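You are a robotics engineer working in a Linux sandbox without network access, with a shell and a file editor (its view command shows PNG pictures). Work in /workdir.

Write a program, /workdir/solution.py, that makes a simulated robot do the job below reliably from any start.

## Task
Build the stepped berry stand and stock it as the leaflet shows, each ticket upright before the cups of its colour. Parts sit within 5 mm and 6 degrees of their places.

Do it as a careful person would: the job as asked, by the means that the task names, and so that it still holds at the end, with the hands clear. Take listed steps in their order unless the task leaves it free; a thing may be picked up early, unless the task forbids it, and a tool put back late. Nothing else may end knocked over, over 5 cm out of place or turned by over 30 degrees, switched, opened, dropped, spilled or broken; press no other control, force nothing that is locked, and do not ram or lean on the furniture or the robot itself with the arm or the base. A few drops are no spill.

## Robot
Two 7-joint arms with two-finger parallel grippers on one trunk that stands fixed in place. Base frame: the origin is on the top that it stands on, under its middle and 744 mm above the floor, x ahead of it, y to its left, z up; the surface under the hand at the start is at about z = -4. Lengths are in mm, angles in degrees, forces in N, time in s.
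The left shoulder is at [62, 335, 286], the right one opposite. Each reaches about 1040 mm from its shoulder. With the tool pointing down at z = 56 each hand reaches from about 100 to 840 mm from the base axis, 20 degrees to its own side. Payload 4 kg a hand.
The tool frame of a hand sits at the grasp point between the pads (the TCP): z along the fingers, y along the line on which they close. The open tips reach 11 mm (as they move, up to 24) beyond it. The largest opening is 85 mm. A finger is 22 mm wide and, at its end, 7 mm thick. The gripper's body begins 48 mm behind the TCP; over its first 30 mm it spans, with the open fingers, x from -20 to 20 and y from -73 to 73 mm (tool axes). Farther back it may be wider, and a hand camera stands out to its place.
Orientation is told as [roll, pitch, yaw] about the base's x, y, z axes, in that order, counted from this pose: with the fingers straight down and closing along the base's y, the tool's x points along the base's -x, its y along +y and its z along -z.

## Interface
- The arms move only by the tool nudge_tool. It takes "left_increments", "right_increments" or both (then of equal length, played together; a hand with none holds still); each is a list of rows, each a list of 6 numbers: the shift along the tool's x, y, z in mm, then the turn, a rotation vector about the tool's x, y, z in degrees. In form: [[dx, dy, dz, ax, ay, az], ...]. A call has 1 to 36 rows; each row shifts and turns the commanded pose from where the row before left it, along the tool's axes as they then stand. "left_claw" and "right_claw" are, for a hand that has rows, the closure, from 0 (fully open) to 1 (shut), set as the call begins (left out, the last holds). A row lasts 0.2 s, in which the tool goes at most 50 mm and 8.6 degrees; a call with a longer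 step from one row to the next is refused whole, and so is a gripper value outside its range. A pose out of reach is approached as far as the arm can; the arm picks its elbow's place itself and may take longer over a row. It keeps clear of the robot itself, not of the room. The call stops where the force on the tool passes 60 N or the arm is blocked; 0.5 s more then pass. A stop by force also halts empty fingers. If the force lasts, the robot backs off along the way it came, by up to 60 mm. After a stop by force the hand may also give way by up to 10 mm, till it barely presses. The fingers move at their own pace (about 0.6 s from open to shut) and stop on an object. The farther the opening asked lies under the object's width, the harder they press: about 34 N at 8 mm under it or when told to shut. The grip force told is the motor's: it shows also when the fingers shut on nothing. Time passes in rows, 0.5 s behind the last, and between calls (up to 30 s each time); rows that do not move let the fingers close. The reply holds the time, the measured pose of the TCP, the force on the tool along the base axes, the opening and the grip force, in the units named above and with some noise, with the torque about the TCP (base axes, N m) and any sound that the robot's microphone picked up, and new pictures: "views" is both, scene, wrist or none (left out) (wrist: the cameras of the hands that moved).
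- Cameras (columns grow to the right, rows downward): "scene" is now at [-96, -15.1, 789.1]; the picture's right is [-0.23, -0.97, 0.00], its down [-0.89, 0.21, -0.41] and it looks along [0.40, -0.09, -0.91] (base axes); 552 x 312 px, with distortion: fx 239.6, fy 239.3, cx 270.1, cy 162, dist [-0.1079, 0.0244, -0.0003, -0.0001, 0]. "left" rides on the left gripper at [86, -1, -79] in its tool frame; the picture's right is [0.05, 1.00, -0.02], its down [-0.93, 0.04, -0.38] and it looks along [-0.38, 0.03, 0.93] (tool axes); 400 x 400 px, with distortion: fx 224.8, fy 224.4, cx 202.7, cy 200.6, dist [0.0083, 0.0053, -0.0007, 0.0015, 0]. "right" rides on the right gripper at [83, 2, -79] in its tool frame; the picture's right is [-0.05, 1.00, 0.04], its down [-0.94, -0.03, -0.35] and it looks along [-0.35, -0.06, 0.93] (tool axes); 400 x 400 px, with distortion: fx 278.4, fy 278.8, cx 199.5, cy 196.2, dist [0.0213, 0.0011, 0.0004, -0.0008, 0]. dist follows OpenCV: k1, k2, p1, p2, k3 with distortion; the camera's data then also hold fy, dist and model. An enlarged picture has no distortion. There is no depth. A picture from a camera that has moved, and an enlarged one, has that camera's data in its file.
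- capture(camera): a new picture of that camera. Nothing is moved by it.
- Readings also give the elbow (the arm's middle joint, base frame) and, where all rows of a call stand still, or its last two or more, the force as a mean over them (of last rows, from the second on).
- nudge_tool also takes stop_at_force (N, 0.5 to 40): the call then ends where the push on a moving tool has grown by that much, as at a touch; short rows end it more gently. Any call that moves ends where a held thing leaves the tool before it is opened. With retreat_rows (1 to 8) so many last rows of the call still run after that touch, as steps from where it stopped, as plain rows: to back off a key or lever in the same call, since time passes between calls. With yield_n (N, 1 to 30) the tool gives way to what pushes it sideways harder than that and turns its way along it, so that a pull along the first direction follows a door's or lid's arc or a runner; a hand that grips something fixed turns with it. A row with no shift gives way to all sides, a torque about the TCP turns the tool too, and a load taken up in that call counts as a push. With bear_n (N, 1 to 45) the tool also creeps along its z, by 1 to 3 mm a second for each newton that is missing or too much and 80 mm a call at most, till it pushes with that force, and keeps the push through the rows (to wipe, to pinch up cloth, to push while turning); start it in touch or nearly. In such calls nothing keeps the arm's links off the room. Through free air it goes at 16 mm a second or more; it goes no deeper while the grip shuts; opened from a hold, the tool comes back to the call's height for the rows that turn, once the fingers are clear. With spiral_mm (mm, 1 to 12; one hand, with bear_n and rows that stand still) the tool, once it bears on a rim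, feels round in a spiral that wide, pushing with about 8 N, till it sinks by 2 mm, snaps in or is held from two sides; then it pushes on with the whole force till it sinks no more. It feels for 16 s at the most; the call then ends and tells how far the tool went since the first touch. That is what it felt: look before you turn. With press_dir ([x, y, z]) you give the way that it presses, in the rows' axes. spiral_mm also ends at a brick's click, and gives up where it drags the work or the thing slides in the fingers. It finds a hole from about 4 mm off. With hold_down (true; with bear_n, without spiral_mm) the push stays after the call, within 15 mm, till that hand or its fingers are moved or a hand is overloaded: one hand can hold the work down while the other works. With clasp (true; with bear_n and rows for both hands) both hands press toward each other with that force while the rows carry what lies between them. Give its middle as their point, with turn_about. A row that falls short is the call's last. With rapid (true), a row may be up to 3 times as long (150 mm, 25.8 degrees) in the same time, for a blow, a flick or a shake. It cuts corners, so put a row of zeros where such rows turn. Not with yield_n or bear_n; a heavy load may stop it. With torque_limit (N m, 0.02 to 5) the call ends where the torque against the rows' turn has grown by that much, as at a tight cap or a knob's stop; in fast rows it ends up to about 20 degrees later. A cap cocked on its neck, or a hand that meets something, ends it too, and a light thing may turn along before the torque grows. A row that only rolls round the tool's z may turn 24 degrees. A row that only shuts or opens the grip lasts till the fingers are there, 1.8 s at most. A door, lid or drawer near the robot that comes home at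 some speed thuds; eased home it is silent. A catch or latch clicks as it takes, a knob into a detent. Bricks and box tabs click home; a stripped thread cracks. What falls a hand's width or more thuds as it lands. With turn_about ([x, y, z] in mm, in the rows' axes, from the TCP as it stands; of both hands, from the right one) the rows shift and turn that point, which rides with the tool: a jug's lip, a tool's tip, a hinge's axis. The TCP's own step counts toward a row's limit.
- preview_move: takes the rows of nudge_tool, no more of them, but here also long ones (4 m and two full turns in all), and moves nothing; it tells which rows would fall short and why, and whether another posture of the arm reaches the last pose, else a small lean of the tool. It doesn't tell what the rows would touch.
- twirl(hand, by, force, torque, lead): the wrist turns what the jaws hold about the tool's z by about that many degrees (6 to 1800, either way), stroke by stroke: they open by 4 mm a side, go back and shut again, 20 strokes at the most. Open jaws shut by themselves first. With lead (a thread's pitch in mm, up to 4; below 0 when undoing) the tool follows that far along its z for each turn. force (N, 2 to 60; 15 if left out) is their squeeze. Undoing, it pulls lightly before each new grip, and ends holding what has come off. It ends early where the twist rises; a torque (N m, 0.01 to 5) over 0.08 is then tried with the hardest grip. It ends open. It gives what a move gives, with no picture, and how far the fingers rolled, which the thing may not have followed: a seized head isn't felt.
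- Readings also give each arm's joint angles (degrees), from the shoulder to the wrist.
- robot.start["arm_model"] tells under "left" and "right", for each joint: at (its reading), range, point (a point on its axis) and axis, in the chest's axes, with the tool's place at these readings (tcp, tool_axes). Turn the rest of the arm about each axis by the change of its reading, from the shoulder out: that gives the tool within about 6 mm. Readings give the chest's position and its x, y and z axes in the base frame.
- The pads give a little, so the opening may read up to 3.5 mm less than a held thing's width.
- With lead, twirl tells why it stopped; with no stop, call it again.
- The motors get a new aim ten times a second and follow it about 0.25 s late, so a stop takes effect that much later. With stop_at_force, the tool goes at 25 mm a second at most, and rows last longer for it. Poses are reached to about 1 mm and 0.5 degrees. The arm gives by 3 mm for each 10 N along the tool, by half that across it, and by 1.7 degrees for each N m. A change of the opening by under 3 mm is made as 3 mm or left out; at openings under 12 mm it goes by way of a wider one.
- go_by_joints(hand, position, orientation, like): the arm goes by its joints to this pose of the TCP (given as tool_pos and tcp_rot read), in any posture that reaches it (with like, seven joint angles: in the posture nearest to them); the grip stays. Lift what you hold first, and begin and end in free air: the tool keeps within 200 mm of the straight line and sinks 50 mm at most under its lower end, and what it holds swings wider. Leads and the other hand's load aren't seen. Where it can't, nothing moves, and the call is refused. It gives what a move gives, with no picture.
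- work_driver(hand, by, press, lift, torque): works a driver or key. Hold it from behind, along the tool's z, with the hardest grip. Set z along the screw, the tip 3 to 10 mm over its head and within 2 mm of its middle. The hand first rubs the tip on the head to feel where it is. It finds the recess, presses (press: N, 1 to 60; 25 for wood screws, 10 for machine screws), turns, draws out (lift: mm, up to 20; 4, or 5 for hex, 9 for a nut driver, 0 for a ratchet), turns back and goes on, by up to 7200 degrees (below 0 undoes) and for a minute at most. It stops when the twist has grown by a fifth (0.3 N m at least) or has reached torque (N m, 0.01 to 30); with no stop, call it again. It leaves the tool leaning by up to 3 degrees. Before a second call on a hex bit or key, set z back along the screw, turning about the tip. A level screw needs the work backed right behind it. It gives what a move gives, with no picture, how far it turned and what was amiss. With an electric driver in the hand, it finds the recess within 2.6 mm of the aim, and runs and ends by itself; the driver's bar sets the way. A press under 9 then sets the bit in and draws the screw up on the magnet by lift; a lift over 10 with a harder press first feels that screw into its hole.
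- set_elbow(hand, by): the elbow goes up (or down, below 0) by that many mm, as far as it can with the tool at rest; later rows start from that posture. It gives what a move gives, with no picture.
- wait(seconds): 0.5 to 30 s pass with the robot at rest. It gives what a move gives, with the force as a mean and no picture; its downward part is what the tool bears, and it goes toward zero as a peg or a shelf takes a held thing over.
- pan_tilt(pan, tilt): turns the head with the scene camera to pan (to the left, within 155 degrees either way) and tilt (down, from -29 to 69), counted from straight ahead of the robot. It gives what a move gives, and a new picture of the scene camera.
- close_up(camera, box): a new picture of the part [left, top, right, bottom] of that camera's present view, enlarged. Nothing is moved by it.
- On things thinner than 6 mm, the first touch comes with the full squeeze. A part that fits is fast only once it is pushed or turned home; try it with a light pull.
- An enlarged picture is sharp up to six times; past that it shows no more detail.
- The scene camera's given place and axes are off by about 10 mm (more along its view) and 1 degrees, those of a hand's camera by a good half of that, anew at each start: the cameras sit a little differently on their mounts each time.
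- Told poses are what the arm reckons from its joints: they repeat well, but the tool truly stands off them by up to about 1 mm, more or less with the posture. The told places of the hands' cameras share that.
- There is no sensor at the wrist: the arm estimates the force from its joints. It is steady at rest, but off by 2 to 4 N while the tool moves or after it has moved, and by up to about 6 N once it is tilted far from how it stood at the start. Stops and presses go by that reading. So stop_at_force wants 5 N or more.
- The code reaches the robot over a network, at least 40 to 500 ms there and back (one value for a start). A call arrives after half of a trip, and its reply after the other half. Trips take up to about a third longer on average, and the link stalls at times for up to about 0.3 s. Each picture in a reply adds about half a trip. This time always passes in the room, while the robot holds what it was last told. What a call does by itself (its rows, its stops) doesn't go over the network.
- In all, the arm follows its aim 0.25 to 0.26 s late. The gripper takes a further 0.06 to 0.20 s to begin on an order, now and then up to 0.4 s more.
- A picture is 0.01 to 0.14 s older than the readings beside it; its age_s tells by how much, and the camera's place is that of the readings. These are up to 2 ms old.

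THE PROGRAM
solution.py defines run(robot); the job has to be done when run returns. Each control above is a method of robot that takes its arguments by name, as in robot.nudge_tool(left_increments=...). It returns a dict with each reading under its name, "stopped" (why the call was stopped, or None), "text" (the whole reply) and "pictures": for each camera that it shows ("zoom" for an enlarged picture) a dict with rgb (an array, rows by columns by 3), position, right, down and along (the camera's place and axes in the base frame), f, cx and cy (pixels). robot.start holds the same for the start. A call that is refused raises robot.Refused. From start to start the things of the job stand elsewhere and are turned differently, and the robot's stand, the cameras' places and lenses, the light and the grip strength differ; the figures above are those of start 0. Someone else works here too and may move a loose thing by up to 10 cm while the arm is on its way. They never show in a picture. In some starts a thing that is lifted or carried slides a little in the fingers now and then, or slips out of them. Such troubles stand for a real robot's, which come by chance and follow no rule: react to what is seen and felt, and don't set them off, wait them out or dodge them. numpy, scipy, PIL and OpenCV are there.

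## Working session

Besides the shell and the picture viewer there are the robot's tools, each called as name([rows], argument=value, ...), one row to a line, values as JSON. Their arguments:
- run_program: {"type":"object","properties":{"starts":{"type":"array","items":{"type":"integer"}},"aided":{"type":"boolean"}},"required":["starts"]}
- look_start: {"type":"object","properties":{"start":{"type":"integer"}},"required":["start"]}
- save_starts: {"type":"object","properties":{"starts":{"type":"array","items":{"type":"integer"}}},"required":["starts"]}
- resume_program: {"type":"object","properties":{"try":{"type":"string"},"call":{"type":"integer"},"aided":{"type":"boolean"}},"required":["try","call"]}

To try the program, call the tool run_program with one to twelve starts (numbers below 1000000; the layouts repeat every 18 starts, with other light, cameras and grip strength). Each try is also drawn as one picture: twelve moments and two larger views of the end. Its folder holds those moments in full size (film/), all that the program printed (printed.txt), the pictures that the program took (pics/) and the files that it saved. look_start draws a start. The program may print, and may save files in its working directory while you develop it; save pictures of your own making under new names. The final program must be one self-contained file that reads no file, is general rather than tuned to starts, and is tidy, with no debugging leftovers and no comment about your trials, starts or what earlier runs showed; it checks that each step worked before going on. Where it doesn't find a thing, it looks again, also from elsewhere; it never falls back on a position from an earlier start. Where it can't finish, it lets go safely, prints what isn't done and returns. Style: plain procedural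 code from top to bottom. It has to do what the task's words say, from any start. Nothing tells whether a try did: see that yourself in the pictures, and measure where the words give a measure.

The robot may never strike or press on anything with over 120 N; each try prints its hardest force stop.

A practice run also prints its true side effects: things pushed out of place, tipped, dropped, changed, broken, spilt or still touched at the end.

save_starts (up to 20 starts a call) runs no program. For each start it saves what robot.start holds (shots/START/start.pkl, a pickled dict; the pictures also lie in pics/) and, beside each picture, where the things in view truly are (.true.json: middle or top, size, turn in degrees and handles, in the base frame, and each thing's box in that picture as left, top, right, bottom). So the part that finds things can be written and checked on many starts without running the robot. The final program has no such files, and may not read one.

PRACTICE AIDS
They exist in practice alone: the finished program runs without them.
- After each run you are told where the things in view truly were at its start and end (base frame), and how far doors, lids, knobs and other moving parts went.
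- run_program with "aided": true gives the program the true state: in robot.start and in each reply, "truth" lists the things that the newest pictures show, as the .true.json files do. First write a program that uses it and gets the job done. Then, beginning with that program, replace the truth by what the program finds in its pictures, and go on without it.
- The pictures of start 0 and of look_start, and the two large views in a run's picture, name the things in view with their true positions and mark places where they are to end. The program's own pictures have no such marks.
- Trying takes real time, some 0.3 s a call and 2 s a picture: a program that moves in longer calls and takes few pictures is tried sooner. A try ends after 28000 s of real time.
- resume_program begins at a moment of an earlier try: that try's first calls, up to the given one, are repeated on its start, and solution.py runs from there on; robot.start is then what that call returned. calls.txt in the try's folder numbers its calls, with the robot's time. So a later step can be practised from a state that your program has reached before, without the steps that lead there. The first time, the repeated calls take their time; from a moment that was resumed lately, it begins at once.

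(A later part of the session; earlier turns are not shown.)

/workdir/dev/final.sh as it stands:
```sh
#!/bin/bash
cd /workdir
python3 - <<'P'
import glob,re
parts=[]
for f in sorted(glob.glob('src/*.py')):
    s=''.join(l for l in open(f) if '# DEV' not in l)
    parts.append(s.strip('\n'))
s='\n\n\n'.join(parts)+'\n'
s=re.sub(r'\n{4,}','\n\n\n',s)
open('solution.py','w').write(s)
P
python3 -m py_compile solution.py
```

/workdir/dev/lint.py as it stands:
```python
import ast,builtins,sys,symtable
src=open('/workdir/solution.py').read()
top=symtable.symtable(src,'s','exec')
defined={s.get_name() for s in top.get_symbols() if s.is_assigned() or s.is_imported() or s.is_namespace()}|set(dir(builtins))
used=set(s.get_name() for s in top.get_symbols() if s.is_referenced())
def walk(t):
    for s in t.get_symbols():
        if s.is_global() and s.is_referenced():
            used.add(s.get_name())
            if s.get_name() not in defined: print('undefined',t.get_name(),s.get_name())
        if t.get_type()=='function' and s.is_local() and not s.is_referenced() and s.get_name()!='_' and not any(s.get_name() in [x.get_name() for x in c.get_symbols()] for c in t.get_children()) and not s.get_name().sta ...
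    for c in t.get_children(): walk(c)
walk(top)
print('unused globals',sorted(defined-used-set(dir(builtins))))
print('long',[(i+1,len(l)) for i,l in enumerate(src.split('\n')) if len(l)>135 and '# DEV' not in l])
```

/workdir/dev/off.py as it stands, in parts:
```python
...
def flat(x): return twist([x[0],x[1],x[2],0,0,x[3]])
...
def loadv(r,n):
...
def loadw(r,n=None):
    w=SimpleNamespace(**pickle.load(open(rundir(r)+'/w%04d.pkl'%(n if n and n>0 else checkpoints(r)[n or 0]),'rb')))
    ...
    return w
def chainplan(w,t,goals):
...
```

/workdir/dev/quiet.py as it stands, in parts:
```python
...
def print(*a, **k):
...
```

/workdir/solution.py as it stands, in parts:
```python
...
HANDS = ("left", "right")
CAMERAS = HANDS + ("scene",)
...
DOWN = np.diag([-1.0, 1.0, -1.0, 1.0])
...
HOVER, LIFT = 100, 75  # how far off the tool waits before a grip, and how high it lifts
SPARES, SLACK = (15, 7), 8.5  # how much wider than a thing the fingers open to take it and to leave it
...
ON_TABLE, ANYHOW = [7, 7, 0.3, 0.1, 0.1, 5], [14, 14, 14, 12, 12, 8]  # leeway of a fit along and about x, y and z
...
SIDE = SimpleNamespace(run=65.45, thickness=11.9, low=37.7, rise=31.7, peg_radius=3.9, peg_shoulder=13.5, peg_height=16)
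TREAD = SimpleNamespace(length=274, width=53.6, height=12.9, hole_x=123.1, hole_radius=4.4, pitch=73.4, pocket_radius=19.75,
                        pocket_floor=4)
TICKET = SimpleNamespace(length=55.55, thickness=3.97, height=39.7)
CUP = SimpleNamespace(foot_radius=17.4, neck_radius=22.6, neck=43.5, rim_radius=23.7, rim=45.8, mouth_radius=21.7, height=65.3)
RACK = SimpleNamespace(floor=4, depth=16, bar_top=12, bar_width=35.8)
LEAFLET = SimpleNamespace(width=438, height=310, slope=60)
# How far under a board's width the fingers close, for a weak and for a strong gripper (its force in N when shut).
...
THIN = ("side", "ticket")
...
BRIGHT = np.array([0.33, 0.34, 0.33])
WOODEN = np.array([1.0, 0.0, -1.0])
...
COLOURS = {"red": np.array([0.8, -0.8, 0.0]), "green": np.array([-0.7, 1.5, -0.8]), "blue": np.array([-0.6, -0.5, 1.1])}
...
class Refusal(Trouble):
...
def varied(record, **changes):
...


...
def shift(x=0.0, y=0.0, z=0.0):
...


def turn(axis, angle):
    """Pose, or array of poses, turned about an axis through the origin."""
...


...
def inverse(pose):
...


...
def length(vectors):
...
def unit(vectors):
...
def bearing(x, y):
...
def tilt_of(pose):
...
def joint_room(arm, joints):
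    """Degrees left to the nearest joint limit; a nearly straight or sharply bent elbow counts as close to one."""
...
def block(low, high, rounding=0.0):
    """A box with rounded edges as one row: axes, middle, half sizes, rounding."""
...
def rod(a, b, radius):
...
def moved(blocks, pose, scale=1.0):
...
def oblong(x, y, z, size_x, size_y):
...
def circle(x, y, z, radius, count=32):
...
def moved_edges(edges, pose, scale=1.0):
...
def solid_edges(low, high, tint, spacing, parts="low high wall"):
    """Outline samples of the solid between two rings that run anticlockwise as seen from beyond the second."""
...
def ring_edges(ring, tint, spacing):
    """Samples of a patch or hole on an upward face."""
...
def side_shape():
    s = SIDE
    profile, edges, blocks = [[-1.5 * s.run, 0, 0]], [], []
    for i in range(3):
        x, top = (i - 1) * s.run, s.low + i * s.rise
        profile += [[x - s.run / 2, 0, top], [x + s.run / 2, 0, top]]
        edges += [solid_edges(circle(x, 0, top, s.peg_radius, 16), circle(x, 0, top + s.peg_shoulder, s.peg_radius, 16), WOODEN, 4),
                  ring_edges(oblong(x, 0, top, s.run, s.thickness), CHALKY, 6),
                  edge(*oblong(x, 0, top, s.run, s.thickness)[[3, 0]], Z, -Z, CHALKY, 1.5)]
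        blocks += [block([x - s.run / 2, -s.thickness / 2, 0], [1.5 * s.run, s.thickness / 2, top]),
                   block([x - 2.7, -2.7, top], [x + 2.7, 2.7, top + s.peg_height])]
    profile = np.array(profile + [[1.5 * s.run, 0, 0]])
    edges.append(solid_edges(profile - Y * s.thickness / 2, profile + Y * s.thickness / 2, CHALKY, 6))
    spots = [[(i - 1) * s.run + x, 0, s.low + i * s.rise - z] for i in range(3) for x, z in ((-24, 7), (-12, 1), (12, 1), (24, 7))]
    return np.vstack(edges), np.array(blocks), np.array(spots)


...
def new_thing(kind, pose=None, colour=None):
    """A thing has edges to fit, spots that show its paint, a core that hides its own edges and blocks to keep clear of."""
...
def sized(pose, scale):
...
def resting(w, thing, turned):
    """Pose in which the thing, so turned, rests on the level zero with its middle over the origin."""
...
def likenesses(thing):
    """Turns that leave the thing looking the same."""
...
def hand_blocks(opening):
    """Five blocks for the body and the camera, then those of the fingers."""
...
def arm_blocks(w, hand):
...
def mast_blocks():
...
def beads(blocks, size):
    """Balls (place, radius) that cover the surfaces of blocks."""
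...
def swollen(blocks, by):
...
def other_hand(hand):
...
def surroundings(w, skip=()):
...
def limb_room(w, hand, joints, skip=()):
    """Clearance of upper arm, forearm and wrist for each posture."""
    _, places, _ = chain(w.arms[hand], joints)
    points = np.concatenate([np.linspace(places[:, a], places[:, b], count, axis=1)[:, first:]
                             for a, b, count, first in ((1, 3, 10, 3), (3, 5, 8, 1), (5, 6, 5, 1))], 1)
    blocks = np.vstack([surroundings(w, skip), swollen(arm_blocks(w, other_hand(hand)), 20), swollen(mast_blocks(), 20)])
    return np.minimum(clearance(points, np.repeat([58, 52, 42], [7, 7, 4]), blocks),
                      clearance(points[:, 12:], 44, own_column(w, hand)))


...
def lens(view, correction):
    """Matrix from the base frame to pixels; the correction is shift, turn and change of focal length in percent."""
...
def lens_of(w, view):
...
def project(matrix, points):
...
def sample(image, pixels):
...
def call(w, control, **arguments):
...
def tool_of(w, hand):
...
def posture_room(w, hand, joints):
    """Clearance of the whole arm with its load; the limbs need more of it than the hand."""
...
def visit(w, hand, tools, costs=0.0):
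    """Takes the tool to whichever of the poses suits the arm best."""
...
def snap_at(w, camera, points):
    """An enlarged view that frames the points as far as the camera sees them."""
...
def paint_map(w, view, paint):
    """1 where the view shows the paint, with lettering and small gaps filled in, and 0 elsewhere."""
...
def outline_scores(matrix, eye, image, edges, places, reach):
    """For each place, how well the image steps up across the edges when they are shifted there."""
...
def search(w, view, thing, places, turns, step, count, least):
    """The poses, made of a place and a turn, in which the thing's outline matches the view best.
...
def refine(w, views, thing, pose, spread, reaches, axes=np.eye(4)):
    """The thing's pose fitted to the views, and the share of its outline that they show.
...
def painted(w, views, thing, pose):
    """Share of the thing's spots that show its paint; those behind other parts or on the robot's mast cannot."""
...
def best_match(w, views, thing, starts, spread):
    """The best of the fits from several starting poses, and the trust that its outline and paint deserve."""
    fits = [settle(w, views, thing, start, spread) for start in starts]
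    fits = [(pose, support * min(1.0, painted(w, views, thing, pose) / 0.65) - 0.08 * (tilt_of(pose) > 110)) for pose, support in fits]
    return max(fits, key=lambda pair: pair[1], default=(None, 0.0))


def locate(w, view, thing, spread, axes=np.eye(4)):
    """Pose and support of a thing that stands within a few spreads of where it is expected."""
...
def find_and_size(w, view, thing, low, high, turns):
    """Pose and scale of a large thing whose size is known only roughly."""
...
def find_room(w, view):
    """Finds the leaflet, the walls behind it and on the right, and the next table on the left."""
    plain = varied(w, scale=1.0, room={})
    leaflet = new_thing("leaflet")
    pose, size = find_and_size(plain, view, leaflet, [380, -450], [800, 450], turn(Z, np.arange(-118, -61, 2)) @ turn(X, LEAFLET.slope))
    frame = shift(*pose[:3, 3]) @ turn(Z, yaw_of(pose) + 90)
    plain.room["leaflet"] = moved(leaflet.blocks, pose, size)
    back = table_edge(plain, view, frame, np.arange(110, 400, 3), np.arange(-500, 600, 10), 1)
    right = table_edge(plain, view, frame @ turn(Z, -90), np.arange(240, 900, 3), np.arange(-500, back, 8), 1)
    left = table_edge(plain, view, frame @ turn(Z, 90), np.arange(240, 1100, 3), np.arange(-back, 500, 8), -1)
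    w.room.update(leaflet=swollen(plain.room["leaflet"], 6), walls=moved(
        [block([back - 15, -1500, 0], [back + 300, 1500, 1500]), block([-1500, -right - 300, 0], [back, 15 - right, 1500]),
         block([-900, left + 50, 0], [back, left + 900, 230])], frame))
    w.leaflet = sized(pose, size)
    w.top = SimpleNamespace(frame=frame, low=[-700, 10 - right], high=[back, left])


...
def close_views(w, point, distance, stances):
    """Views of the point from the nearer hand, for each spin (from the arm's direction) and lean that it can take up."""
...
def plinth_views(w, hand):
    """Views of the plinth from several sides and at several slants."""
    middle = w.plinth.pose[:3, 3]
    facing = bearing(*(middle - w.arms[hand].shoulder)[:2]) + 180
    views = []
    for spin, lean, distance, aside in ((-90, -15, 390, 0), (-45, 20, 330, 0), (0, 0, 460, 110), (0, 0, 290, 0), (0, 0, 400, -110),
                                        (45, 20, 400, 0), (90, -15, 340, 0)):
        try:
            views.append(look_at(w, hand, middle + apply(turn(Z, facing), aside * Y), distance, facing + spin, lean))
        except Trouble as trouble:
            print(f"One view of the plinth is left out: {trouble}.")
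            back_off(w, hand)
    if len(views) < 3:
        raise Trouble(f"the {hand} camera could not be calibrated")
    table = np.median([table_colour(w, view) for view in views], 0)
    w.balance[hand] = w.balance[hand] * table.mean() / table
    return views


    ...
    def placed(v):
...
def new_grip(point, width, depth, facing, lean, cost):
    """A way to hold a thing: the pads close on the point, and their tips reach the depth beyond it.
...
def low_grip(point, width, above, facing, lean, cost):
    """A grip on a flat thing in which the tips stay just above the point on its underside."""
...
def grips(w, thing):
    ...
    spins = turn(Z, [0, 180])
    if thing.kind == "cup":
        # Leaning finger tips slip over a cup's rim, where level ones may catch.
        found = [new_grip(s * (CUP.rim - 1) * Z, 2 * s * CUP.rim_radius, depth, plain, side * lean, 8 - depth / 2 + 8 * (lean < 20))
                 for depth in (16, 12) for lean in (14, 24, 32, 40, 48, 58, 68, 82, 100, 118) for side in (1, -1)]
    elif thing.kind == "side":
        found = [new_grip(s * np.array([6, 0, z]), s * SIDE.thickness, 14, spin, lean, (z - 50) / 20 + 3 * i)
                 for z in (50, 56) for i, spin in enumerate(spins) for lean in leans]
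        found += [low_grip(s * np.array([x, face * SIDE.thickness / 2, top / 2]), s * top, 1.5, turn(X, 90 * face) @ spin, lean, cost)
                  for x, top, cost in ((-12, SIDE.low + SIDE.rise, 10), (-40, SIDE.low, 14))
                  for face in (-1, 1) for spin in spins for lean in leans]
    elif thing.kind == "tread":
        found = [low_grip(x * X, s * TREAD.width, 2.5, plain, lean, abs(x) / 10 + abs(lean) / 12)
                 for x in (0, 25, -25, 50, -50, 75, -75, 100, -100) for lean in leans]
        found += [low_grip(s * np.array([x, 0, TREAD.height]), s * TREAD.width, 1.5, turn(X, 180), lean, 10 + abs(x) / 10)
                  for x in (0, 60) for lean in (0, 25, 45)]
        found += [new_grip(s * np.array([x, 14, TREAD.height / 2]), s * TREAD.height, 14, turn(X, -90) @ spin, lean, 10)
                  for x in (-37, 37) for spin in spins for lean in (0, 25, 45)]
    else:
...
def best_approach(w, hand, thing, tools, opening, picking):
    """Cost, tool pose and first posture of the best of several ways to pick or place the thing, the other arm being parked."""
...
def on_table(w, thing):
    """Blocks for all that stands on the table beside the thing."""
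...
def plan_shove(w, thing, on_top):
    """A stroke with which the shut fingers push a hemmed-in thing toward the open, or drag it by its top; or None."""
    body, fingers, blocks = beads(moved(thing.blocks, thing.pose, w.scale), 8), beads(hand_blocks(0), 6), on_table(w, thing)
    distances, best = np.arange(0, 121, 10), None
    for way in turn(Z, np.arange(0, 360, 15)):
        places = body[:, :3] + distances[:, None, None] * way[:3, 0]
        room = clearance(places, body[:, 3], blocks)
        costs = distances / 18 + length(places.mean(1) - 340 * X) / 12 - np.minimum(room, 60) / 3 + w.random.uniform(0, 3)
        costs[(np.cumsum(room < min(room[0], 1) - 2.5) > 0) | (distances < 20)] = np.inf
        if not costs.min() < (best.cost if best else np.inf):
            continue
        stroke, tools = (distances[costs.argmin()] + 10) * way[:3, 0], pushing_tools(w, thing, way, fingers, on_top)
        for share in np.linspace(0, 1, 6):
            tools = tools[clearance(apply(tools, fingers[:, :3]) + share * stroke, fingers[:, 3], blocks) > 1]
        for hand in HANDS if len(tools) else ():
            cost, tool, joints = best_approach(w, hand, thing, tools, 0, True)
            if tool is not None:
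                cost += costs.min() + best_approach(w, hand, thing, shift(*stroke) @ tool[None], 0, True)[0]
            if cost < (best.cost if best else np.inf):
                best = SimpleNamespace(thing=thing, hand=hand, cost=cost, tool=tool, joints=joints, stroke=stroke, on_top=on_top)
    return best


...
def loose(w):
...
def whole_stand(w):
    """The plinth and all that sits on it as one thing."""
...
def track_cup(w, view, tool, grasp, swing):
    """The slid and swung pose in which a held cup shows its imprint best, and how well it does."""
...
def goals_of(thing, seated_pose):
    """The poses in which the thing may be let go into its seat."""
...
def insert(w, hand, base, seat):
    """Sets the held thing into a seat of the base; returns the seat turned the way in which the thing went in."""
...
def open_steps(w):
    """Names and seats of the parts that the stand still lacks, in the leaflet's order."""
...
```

```bash
cd /workdir; rm -rf src_bak2; cp -r src src_bak2; cat > /tmp/e.py <<'EOF'
import glob
R = {}
def r(key, text): R[key] = text.strip('\n') + '\n' if text.strip() else ''
r('00:28', '''
                         groove_width=12.85, groove_floor=4, rail_y=-108.5, rail_length=218.6, rail_width=17.8,''')
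r('00:29', '''
                         rail_top=33.8, pitch=73.55, slot_length=57.25, slot_width=4.85, slot_floor=22)''')
r('00:31', '''
TREAD = SimpleNamespace(length=274, width=53.6, height=12.9, hole_x=123.1, hole_radius=4.4, pitch=73.4,''')
r('00:32', '''
                        pocket_radius=19.75, pocket_floor=4)''')
r('00:34', '''
CUP = SimpleNamespace(foot_radius=17.4, neck_radius=22.6, neck=43.5, rim_radius=23.7, rim=45.8, mouth_radius=21.7,
                      height=65.3)''')
r('00:50', '''
# Share of its outline that has to show for a part to count as seen where it is expected, and as found elsewhere.''')
r('20:76', '''
        groove = oblong(i * p.groove_x, p.groove_y, p.height, p.groove_width, p.groove_length)
        edges.append(ring_edges(groove, -BRIGHT, 5))''')
r('20:82', '''
    spots = np.vstack([circle(0, 0, p.height, 100, 8), oblong(0, 0, p.height, 200, 200)])
    return np.vstack(edges), np.array(blocks), spots''')
r('20:91', '''
        peg = circle(x, 0, top, s.peg_radius, 16)
        edges += [solid_edges(peg, peg + s.peg_shoulder * Z, WOODEN, 4),''')
r('20:98', '''
    spots = [[(i - 1) * s.run + x, 0, s.low + i * s.rise - z]
             for i in range(3) for x, z in ((-24, 7), (-12, 1), (12, 1), (24, 7))]''')
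r('20:141', '''
    spots = oblong(0, size[1] / 2, 0, *np.subtract(size, 50))
    return ring_edges(oblong(0, size[1] / 2, 0, *size), BRIGHT, 12), np.array(blocks), spots''')
r('20:145', '''
    """A thing has edges to fit, spots that show its paint, a core that hides its own edges and blocks to avoid."""''')
r('20:150', '''
    blocks = core
    if kind == "cup":
        blocks = np.array([rod(24 * Z, CUP.rim * Z, CUP.rim_radius), block([-18, -18, -1], [18, 18, 30], 9)])''')
r('20:153', '''
                           anchor=pose, misses=dict.fromkeys(HANDS, 0), snags=[], sunk=RACK.depth * (kind in THIN))''')
r('25:10', '''
        lines = [np.linspace(-h, h, int(np.ceil(2 * h / (1.3 * max(radius, size)))) + 1) for h in inner]''')
r('25:11', '''
        grid = np.stack(np.meshgrid(*lines), -1).reshape(-1, 3)''')
r('25:67', '''
    blocks = np.vstack([surroundings(w, skip), swollen(arm_blocks(w, other_hand(hand)), 20),
                        swollen(mast_blocks(), 20)])''')
r('30:42', '''
        enters, leaves = np.minimum(a, b).max(-1), np.maximum(a, b).min(-1)
        behind[first:first + 2000] = (np.maximum(enters, 0) < np.minimum(leaves, 0.9)).any(-1)''')
r('30:47', '''
    """The edge samples that the view should show: the thing's outline, or its face's where a thin part lies flat."""''')
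r('30:50', '''
    rays = unit(own_eye - thing.edges[:, :3])
    along, inner, outer = np.einsum("ni,nji->jn", rays, thing.edges[:, 3:12].reshape(-1, 3, 3))''')
r('30:70', '''
    across = pixels[:, None, None] + inward[:, None, None] * offsets[:, None, None]
    colours = sample(view.image, across + sideways).mean(2)''')
r('40:96', '''
    scatter = w.random.normal(size=(40, 7)) * [30, 20, 30, 20, 20, 25, 40]
    nodes.append((start + goal) / 2 + scatter + [0, -10, 0, -10, 0, 10, 0])''')
r('40:100', '''
    usable = (joint_room(arm, nodes) > 3) & (posture_room(w, hand, nodes) > end_room.min() - 2)
    nodes = nodes[(np.arange(len(nodes)) < 2) | usable]''')
r('40:137', '''
                angles = Rotation.from_matrix((tool @ DOWN)[:3, :3]).as_euler("xyz", degrees=True)
                reply = call(w, "go_by_joints", hand=hand, position=tool[:3, 3].tolist(), orientation=angles.tolist(),''')
r('40:138', '''
                             like=joints.tolist())''')
r('50:4', '''
    lines = np.arange(low[0], high[0], step), np.arange(low[1], high[1], step), level
    return np.stack(np.meshgrid(*lines), -1).reshape(-1, 3)''')
r('50:49', '''
        disc = cv2.getStructuringElement(cv2.MORPH_ELLIPSE, (size, size))
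        mask = cv2.medianBlur(mask.astype(np.uint8), 3)''')
r('50:50', '''
        view.maps[paint] = cv2.morphologyEx(mask, cv2.MORPH_CLOSE, disc).astype(np.float32)''')
r('50:61', '''
    total = np.bincount(which, np.tanh(np.maximum(rise, 0) / 0.15), len(places))
    return total / (np.bincount(which, None, len(places)) + 1)''')
r('50:71', '''
    soft = cv2.GaussianBlur(view.image, (0, 0), 0.6 * reach)
    paint = cv2.GaussianBlur(paint_map(w, view, thing.paint), (0, 0), 0.6 * reach)''')
r('50:86', '''
            outline = moved_edges(edges, turned, w.scale)
            score[i:i + 1000] += outline_scores(matrix, eye, soft, outline, near[i:i + 1000], reach)''')
r('50:135', '''
    fits = [(pose, support * min(1.0, painted(w, views, thing, pose) / 0.65) - 0.08 * (tilt_of(pose) > 110))
            for pose, support in fits]''')
r('50:156', '''
    starts = search(w, view, thing, places, turns, 13, 4, 0.7)
    pose, trust = best_match(w, [view], thing, starts, [13, 13, 30, 0.2, 0.2, 5])''')
r('50:179', '''
    turns = turn(Z, np.arange(-118, -61, 2)) @ turn(X, LEAFLET.slope)
    pose, size = find_and_size(plain, view, leaflet, [380, -450], [800, 450], turns)''')
r('50:185', '''
    walls = [block([back - 15, -1500, 0], [back + 300, 1500, 1500]),''')
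r('50:186', '''
             block([-1500, -right - 300, 0], [back, 15 - right, 1500]),
             block([-900, left + 50, 0], [back, left + 900, 230])]''')
r('50:187', '''
    w.room.update(leaflet=swollen(plain.room["leaflet"], 6), walls=moved(walls, frame))''')
r('50:218', '''
            rack = swollen(new_thing("slot").blocks, 1) if thing.colour else block([-112, -22, -4], [112, 22, 16])''')
r('50:238', '''
    turns = [yaws @ resting(w, thing, turn(X, tilt)) for tilt in tilts]
    return [pose for turned in turns for level in levels''')
r('50:239', '''
            for pose in search(w, view, thing, places + level * Z, turned, step, 2, 0.55)]''')
r('50:271', '''
    ink = [sample(view.image, project(lens_of(w, view) @ sized(way, w.scale), points)).min(1).mean() for way in poses]
    return poses[np.argmax(ink)]''')
r('60:13', '''
    """Views of the point from the nearer hand, for each spin (from the arm's direction) and lean within its reach."""''')
r('60:31', '''
    for spin, lean, distance, aside in ((-90, -15, 390, 0), (-45, 20, 330, 0), (0, 0, 460, 110), (0, 0, 290, 0),''')
r('60:32', '''
                                        (0, 0, 400, -110), (45, 20, 400, 0), (90, -15, 340, 0)):''')
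r('60:54', '''
        plinth = sized(placed(v), scale * (1 + v[25]))
        return [lens(view, v[7 * CAMERAS.index(view.camera):]) @ plinth for view in views]''')
r('60:90', '''
        close = close_views(w, points.mean(0), 300 + 60 * attempt, [(None, 0)] if attempt else [])
        view = close[0] if close else snap_at(w, "scene", points)''')
r('60:93', '''
        paints = {colour: sample(paint_map(w, view, colour), pixels) * shown for colour in COLOURS}''')
r('60:94', '''
        counts = {colour: ndimage.uniform_filter1d(np.bincount(across, paints[colour]), 11) for colour in COLOURS}''')
r('60:128', '''
            turns = turn(Z, np.arange(0, 360, 4))
            w.plinth.pose, w.scale = find_and_size(w, views[0], w.plinth, [100, -480], [620, 480], turns)''')
r('70:9', '''
    cost += (lean / 16) ** 2
    return SimpleNamespace(pose=pose, width=width, lean=lean, release=min(width + SLACK, 85), cost=cost)''')
r('70:23', '''
        rim, width = s * (CUP.rim - 1) * Z, 2 * s * CUP.rim_radius
        found = [new_grip(rim, width, depth, plain, side * lean, 8 - depth / 2 + 8 * (lean < 20))''')
r('70:28', '''
        found += [low_grip(s * np.array([x, face * SIDE.thickness / 2, top / 2]), s * top, 1.5,
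                           turn(X, 90 * face) @ spin, lean, cost)''')
r('70:34', '''
        found += [low_grip(s * (x * X + TREAD.height * Z), s * TREAD.width, 1.5, turn(X, 180), lean, 10 + x / 10)''')
r('70:39', '''
        # A ticket is held by its faces, near the end away from the camera, so that the knuckles pass between the cups.''')
r('70:43', '''
        found += [low_grip(underside * Y + 27 * s * Z, s * TICKET.length, 0.7, flat @ turn(Z, -90) @ spin, lean, 30)''')
r('70:57', '''
    """Cost, tool pose and first posture of the best of several ways to pick or place, the other arm being parked."""''')
r('70:64', '''
    for poses in [tools @ shift(z=-short) for short in (0, 15, 35, 60)] + [back, shift(z=LIFT / 2) @ tools, up]:''')
r('70:138', '''
        racks = [side.rack for side in w.things if side.kind == "side" and side.rack is not None]
        yield np.reshape([rack @ shift(x) @ turn(X, lean) @ likenesses(thing)''')
r('70:139', '''
                          for rack in racks for x in (-60, 0, 60) for lean in (-12, 12)], (-1, 4, 4))''')
r('70:175', '''
    """A transfer of one of the things to a goal or to a rest on its way; a fallen cup or ticket is stood up first."""''')
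r('70:193', '''
    over = [0, -5, low + 3], [back / 2, 5, low + 3]
    behind = [-back - 18, -side / 2, 1 - low], [-back, side / 2, low / 2 - 1.5]''')
r('70:200', '''
    body, fingers = beads(moved(thing.blocks, thing.pose, w.scale), 8), beads(hand_blocks(0), 6)''')
r('70:201', '''
    blocks, distances, best = on_table(w, thing), np.arange(0, 121, 10), None''')
r('70:205', '''
        costs = distances / 18 + length(places.mean(1) - 340 * X) / 12 - np.minimum(room, 60) / 3
        costs += w.random.uniform(0, 3)''')
r('70:217', '''
                best = SimpleNamespace(thing=thing, hand=hand, cost=cost, tool=tool, joints=joints, stroke=stroke,
                                       on_top=on_top)''')
r('72:33', '''
    """Notes a new place of the stand or of a slot; its anchor follows to within the leeway."""''')
r('72:50', '''
    shape = whole_stand(w) if base is w.plinth else base
    pose, support = refine(varied(w, things=loose(w)), [view], shape, base.anchor,''')
r('72:75', '''
    spin = 0.01 if thing.kind == "cup" and tilt_of(before) < 10 else 2
    pose, support = locate(w, view, thing, [3, 3, 0.3, 0.1, 0.1, spin])''')
r('72:117', '''
        tipped = thing.pose @ turn(Z, np.arange(0, 360, 60)) @ shift(z=5) @ turn(X, 14)
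        askew = best_match(w, views, thing, tipped, ANYHOW)''')
r('72:149', '''
    coarse = np.arange(-6, 7, 2), np.arange(-12, 21, 1.5), swing + np.arange(-18, 19, 3)
    for ranges in (coarse, 3 * [np.arange(-1.5, 1.6, 0.5)]):''')
r('72:154', '''
        seen = (sample(image, project(lens_of(w, view) @ some, points)) for some in np.array_split(poses, 10))''')
r('72:155', '''
        match = np.concatenate([unit(some.reshape(len(some), -1)) @ unit(pattern) for some in seen])''')
r('72:162', '''
    """Tells whether the edges across a thin part are where the pose puts them; edge-on, they alone betray a slide."""''')
r('72:183', '''
    needed = 0.93 if thing.kind == "ticket" and support > 0.3 else 0.4  # a swung ticket's face looks much the same''')
r('72:202', '''
            swung = [track_cup(w, view, tool, grasp, swing) for swing in (-33, 33)]
            found, match = max([(found, match), *swung], key=lambda pair: pair[1])''')
r('72:222', '''
    places = grid([240, 0], [421, 241], 60, [240, 300]) * [1, side, 1]
    facing = [shift(*place) @ turn(Z, bearing(*(w.head[:2, 3] - place[:2])) - 90) @ turn(X, 35) for place in places]''')
r('72:223', '''
    visit(w, hand, np.array([pose @ turn(Z, spin) @ DOWN for pose in facing for spin in (0, 180)]))''')
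r('75:41', '''
    """Narrows the fingers and then pushes them down over a cup's lid, step by step, until they are there or catch.''')
r('75:43', '''
    Fingers that are held up short of the opening asked bite hard, so they are set anew until they stand no wider.''')
r('75:53', '''
    tool, up, margin = tool_of(w, hand), cup.pose[:3, :3] @ up, 6.0
    unloaded = np.array(w.reading[hand + "_wrist_force"])''')
r('75:81', '''
    """Grips a cup as lightly as will hold it and tells whether it is held; its feel sets the next one's squeeze."""''')
r('75:88', '''
        limits = (-0.8, 0.4) if held else (0.4, 0.7) if passed else (-0.8, -0.4)
        change = np.clip((7.2 - force - 1.2 * w.squeeze) / 3.5, *limits)''')
r('75:101', '''
    """Closes the fingers bit by bit until they press lightly; they take no short steps, so each begins wider."""''')
r('75:239', '''
    """Picks up a thing of that name so that it can go into the seat, by way of a rest if need be; returns the hand."""''')
r('75:273', '''
        tools = rests @ inverse(w.hold[hand])
        if len(rests) and best_approach(w, hand, thing, tools, grasp.release, False)[0] < np.inf:''')
r('78:32', '''
    """Views in which to seek a lost thing, each with the part of the table to search: near the point, then all."""''')
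for f in sorted(glob.glob('src/*.py')):
    L = open(f).readlines()
    out = [R.get('%s:%d' % (f[4:6], i + 1), l) for i, l in enumerate(L)]
    open(f, 'w').write(''.join(out))
EOF
python3 /tmp/e.py; diff -r src_bak2 src | grep '^<' | awk 'length<=122'; dev/final.sh;  awk 'length>120' solution.py; python3 dev/lint.py | grep -v "^unused"
```

```text
<                          slot_length=57.25, slot_width=4.85, groove_floor=4, slot_floor=22)
<                         pocket_floor=4)
<                         -1).reshape(-1, 3)
<                 reply = call(w, "go_by_joints", hand=hand, position=tool[:3, 3].tolist(), like=joints.tolist(),
<         view.maps[paint] = cv2.morphologyEx(cv2.medianBlur(mask.astype(np.uint8), 3), cv2.MORPH_CLOSE,
<     w.room.update(leaflet=swollen(plain.room["leaflet"], 6), walls=moved(
<          block([-900, left + 50, 0], [back, left + 900, 230])], frame))
<     return [pose for tilt in tilts for level in levels
<                                         (45, 20, 400, 0), (90, -15, 340, 0)):
<                   for colour in COLOURS}
<                           for lean in (-12, 12) if side.kind == "side" and side.rack is not None], (-1, 4, 4))
<     distances, best = np.arange(0, 121, 10), None
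<                                 for some in np.array_split(poses, 10)])
long []
```

```bash
cd /workdir; cat > /tmp/a.py <<'E'
import sys; sys.path.insert(0,'dev')
from off import *
r='062_start81'
w=loadw(r,2071); w.robot=None
t=[t for t in w.things if t.name=='red ticket'][0]
w2,v=loadv(r,2067); t.pose=[x for x in w2.things if x.name=='red ticket'][0].pose; t.sunk=0
p=plan_shove(w,t,True); print(p and (p.stroke,p.hand,180-tilt_of(p.tool)))
t.pose=shift(*p.stroke)@t.pose
name,seat=open_steps(w)[0]
print(chainplan(w,t,goals_of(t,w.plinth.pose@seat)))
E
python3 /tmp/a.py; cp solution.py dev/final_v1.py
```

```text
(array([-70.71, -70.71,   0.  ]), 'right', np.float64(31.63309125371532))
('l w55 24>66 slot | r w3 12>12 seat', 7)
```

```bash
cd /workdir; ls runs | tail -3; cmp solution.py dev/final_v1.py && echo same; grep -n -E "DEV|open\(|pickle|truth" solution.py; wc -l solution.py
```

```text
063_start119
063_start124
063_start81
same
2256 solution.py
```

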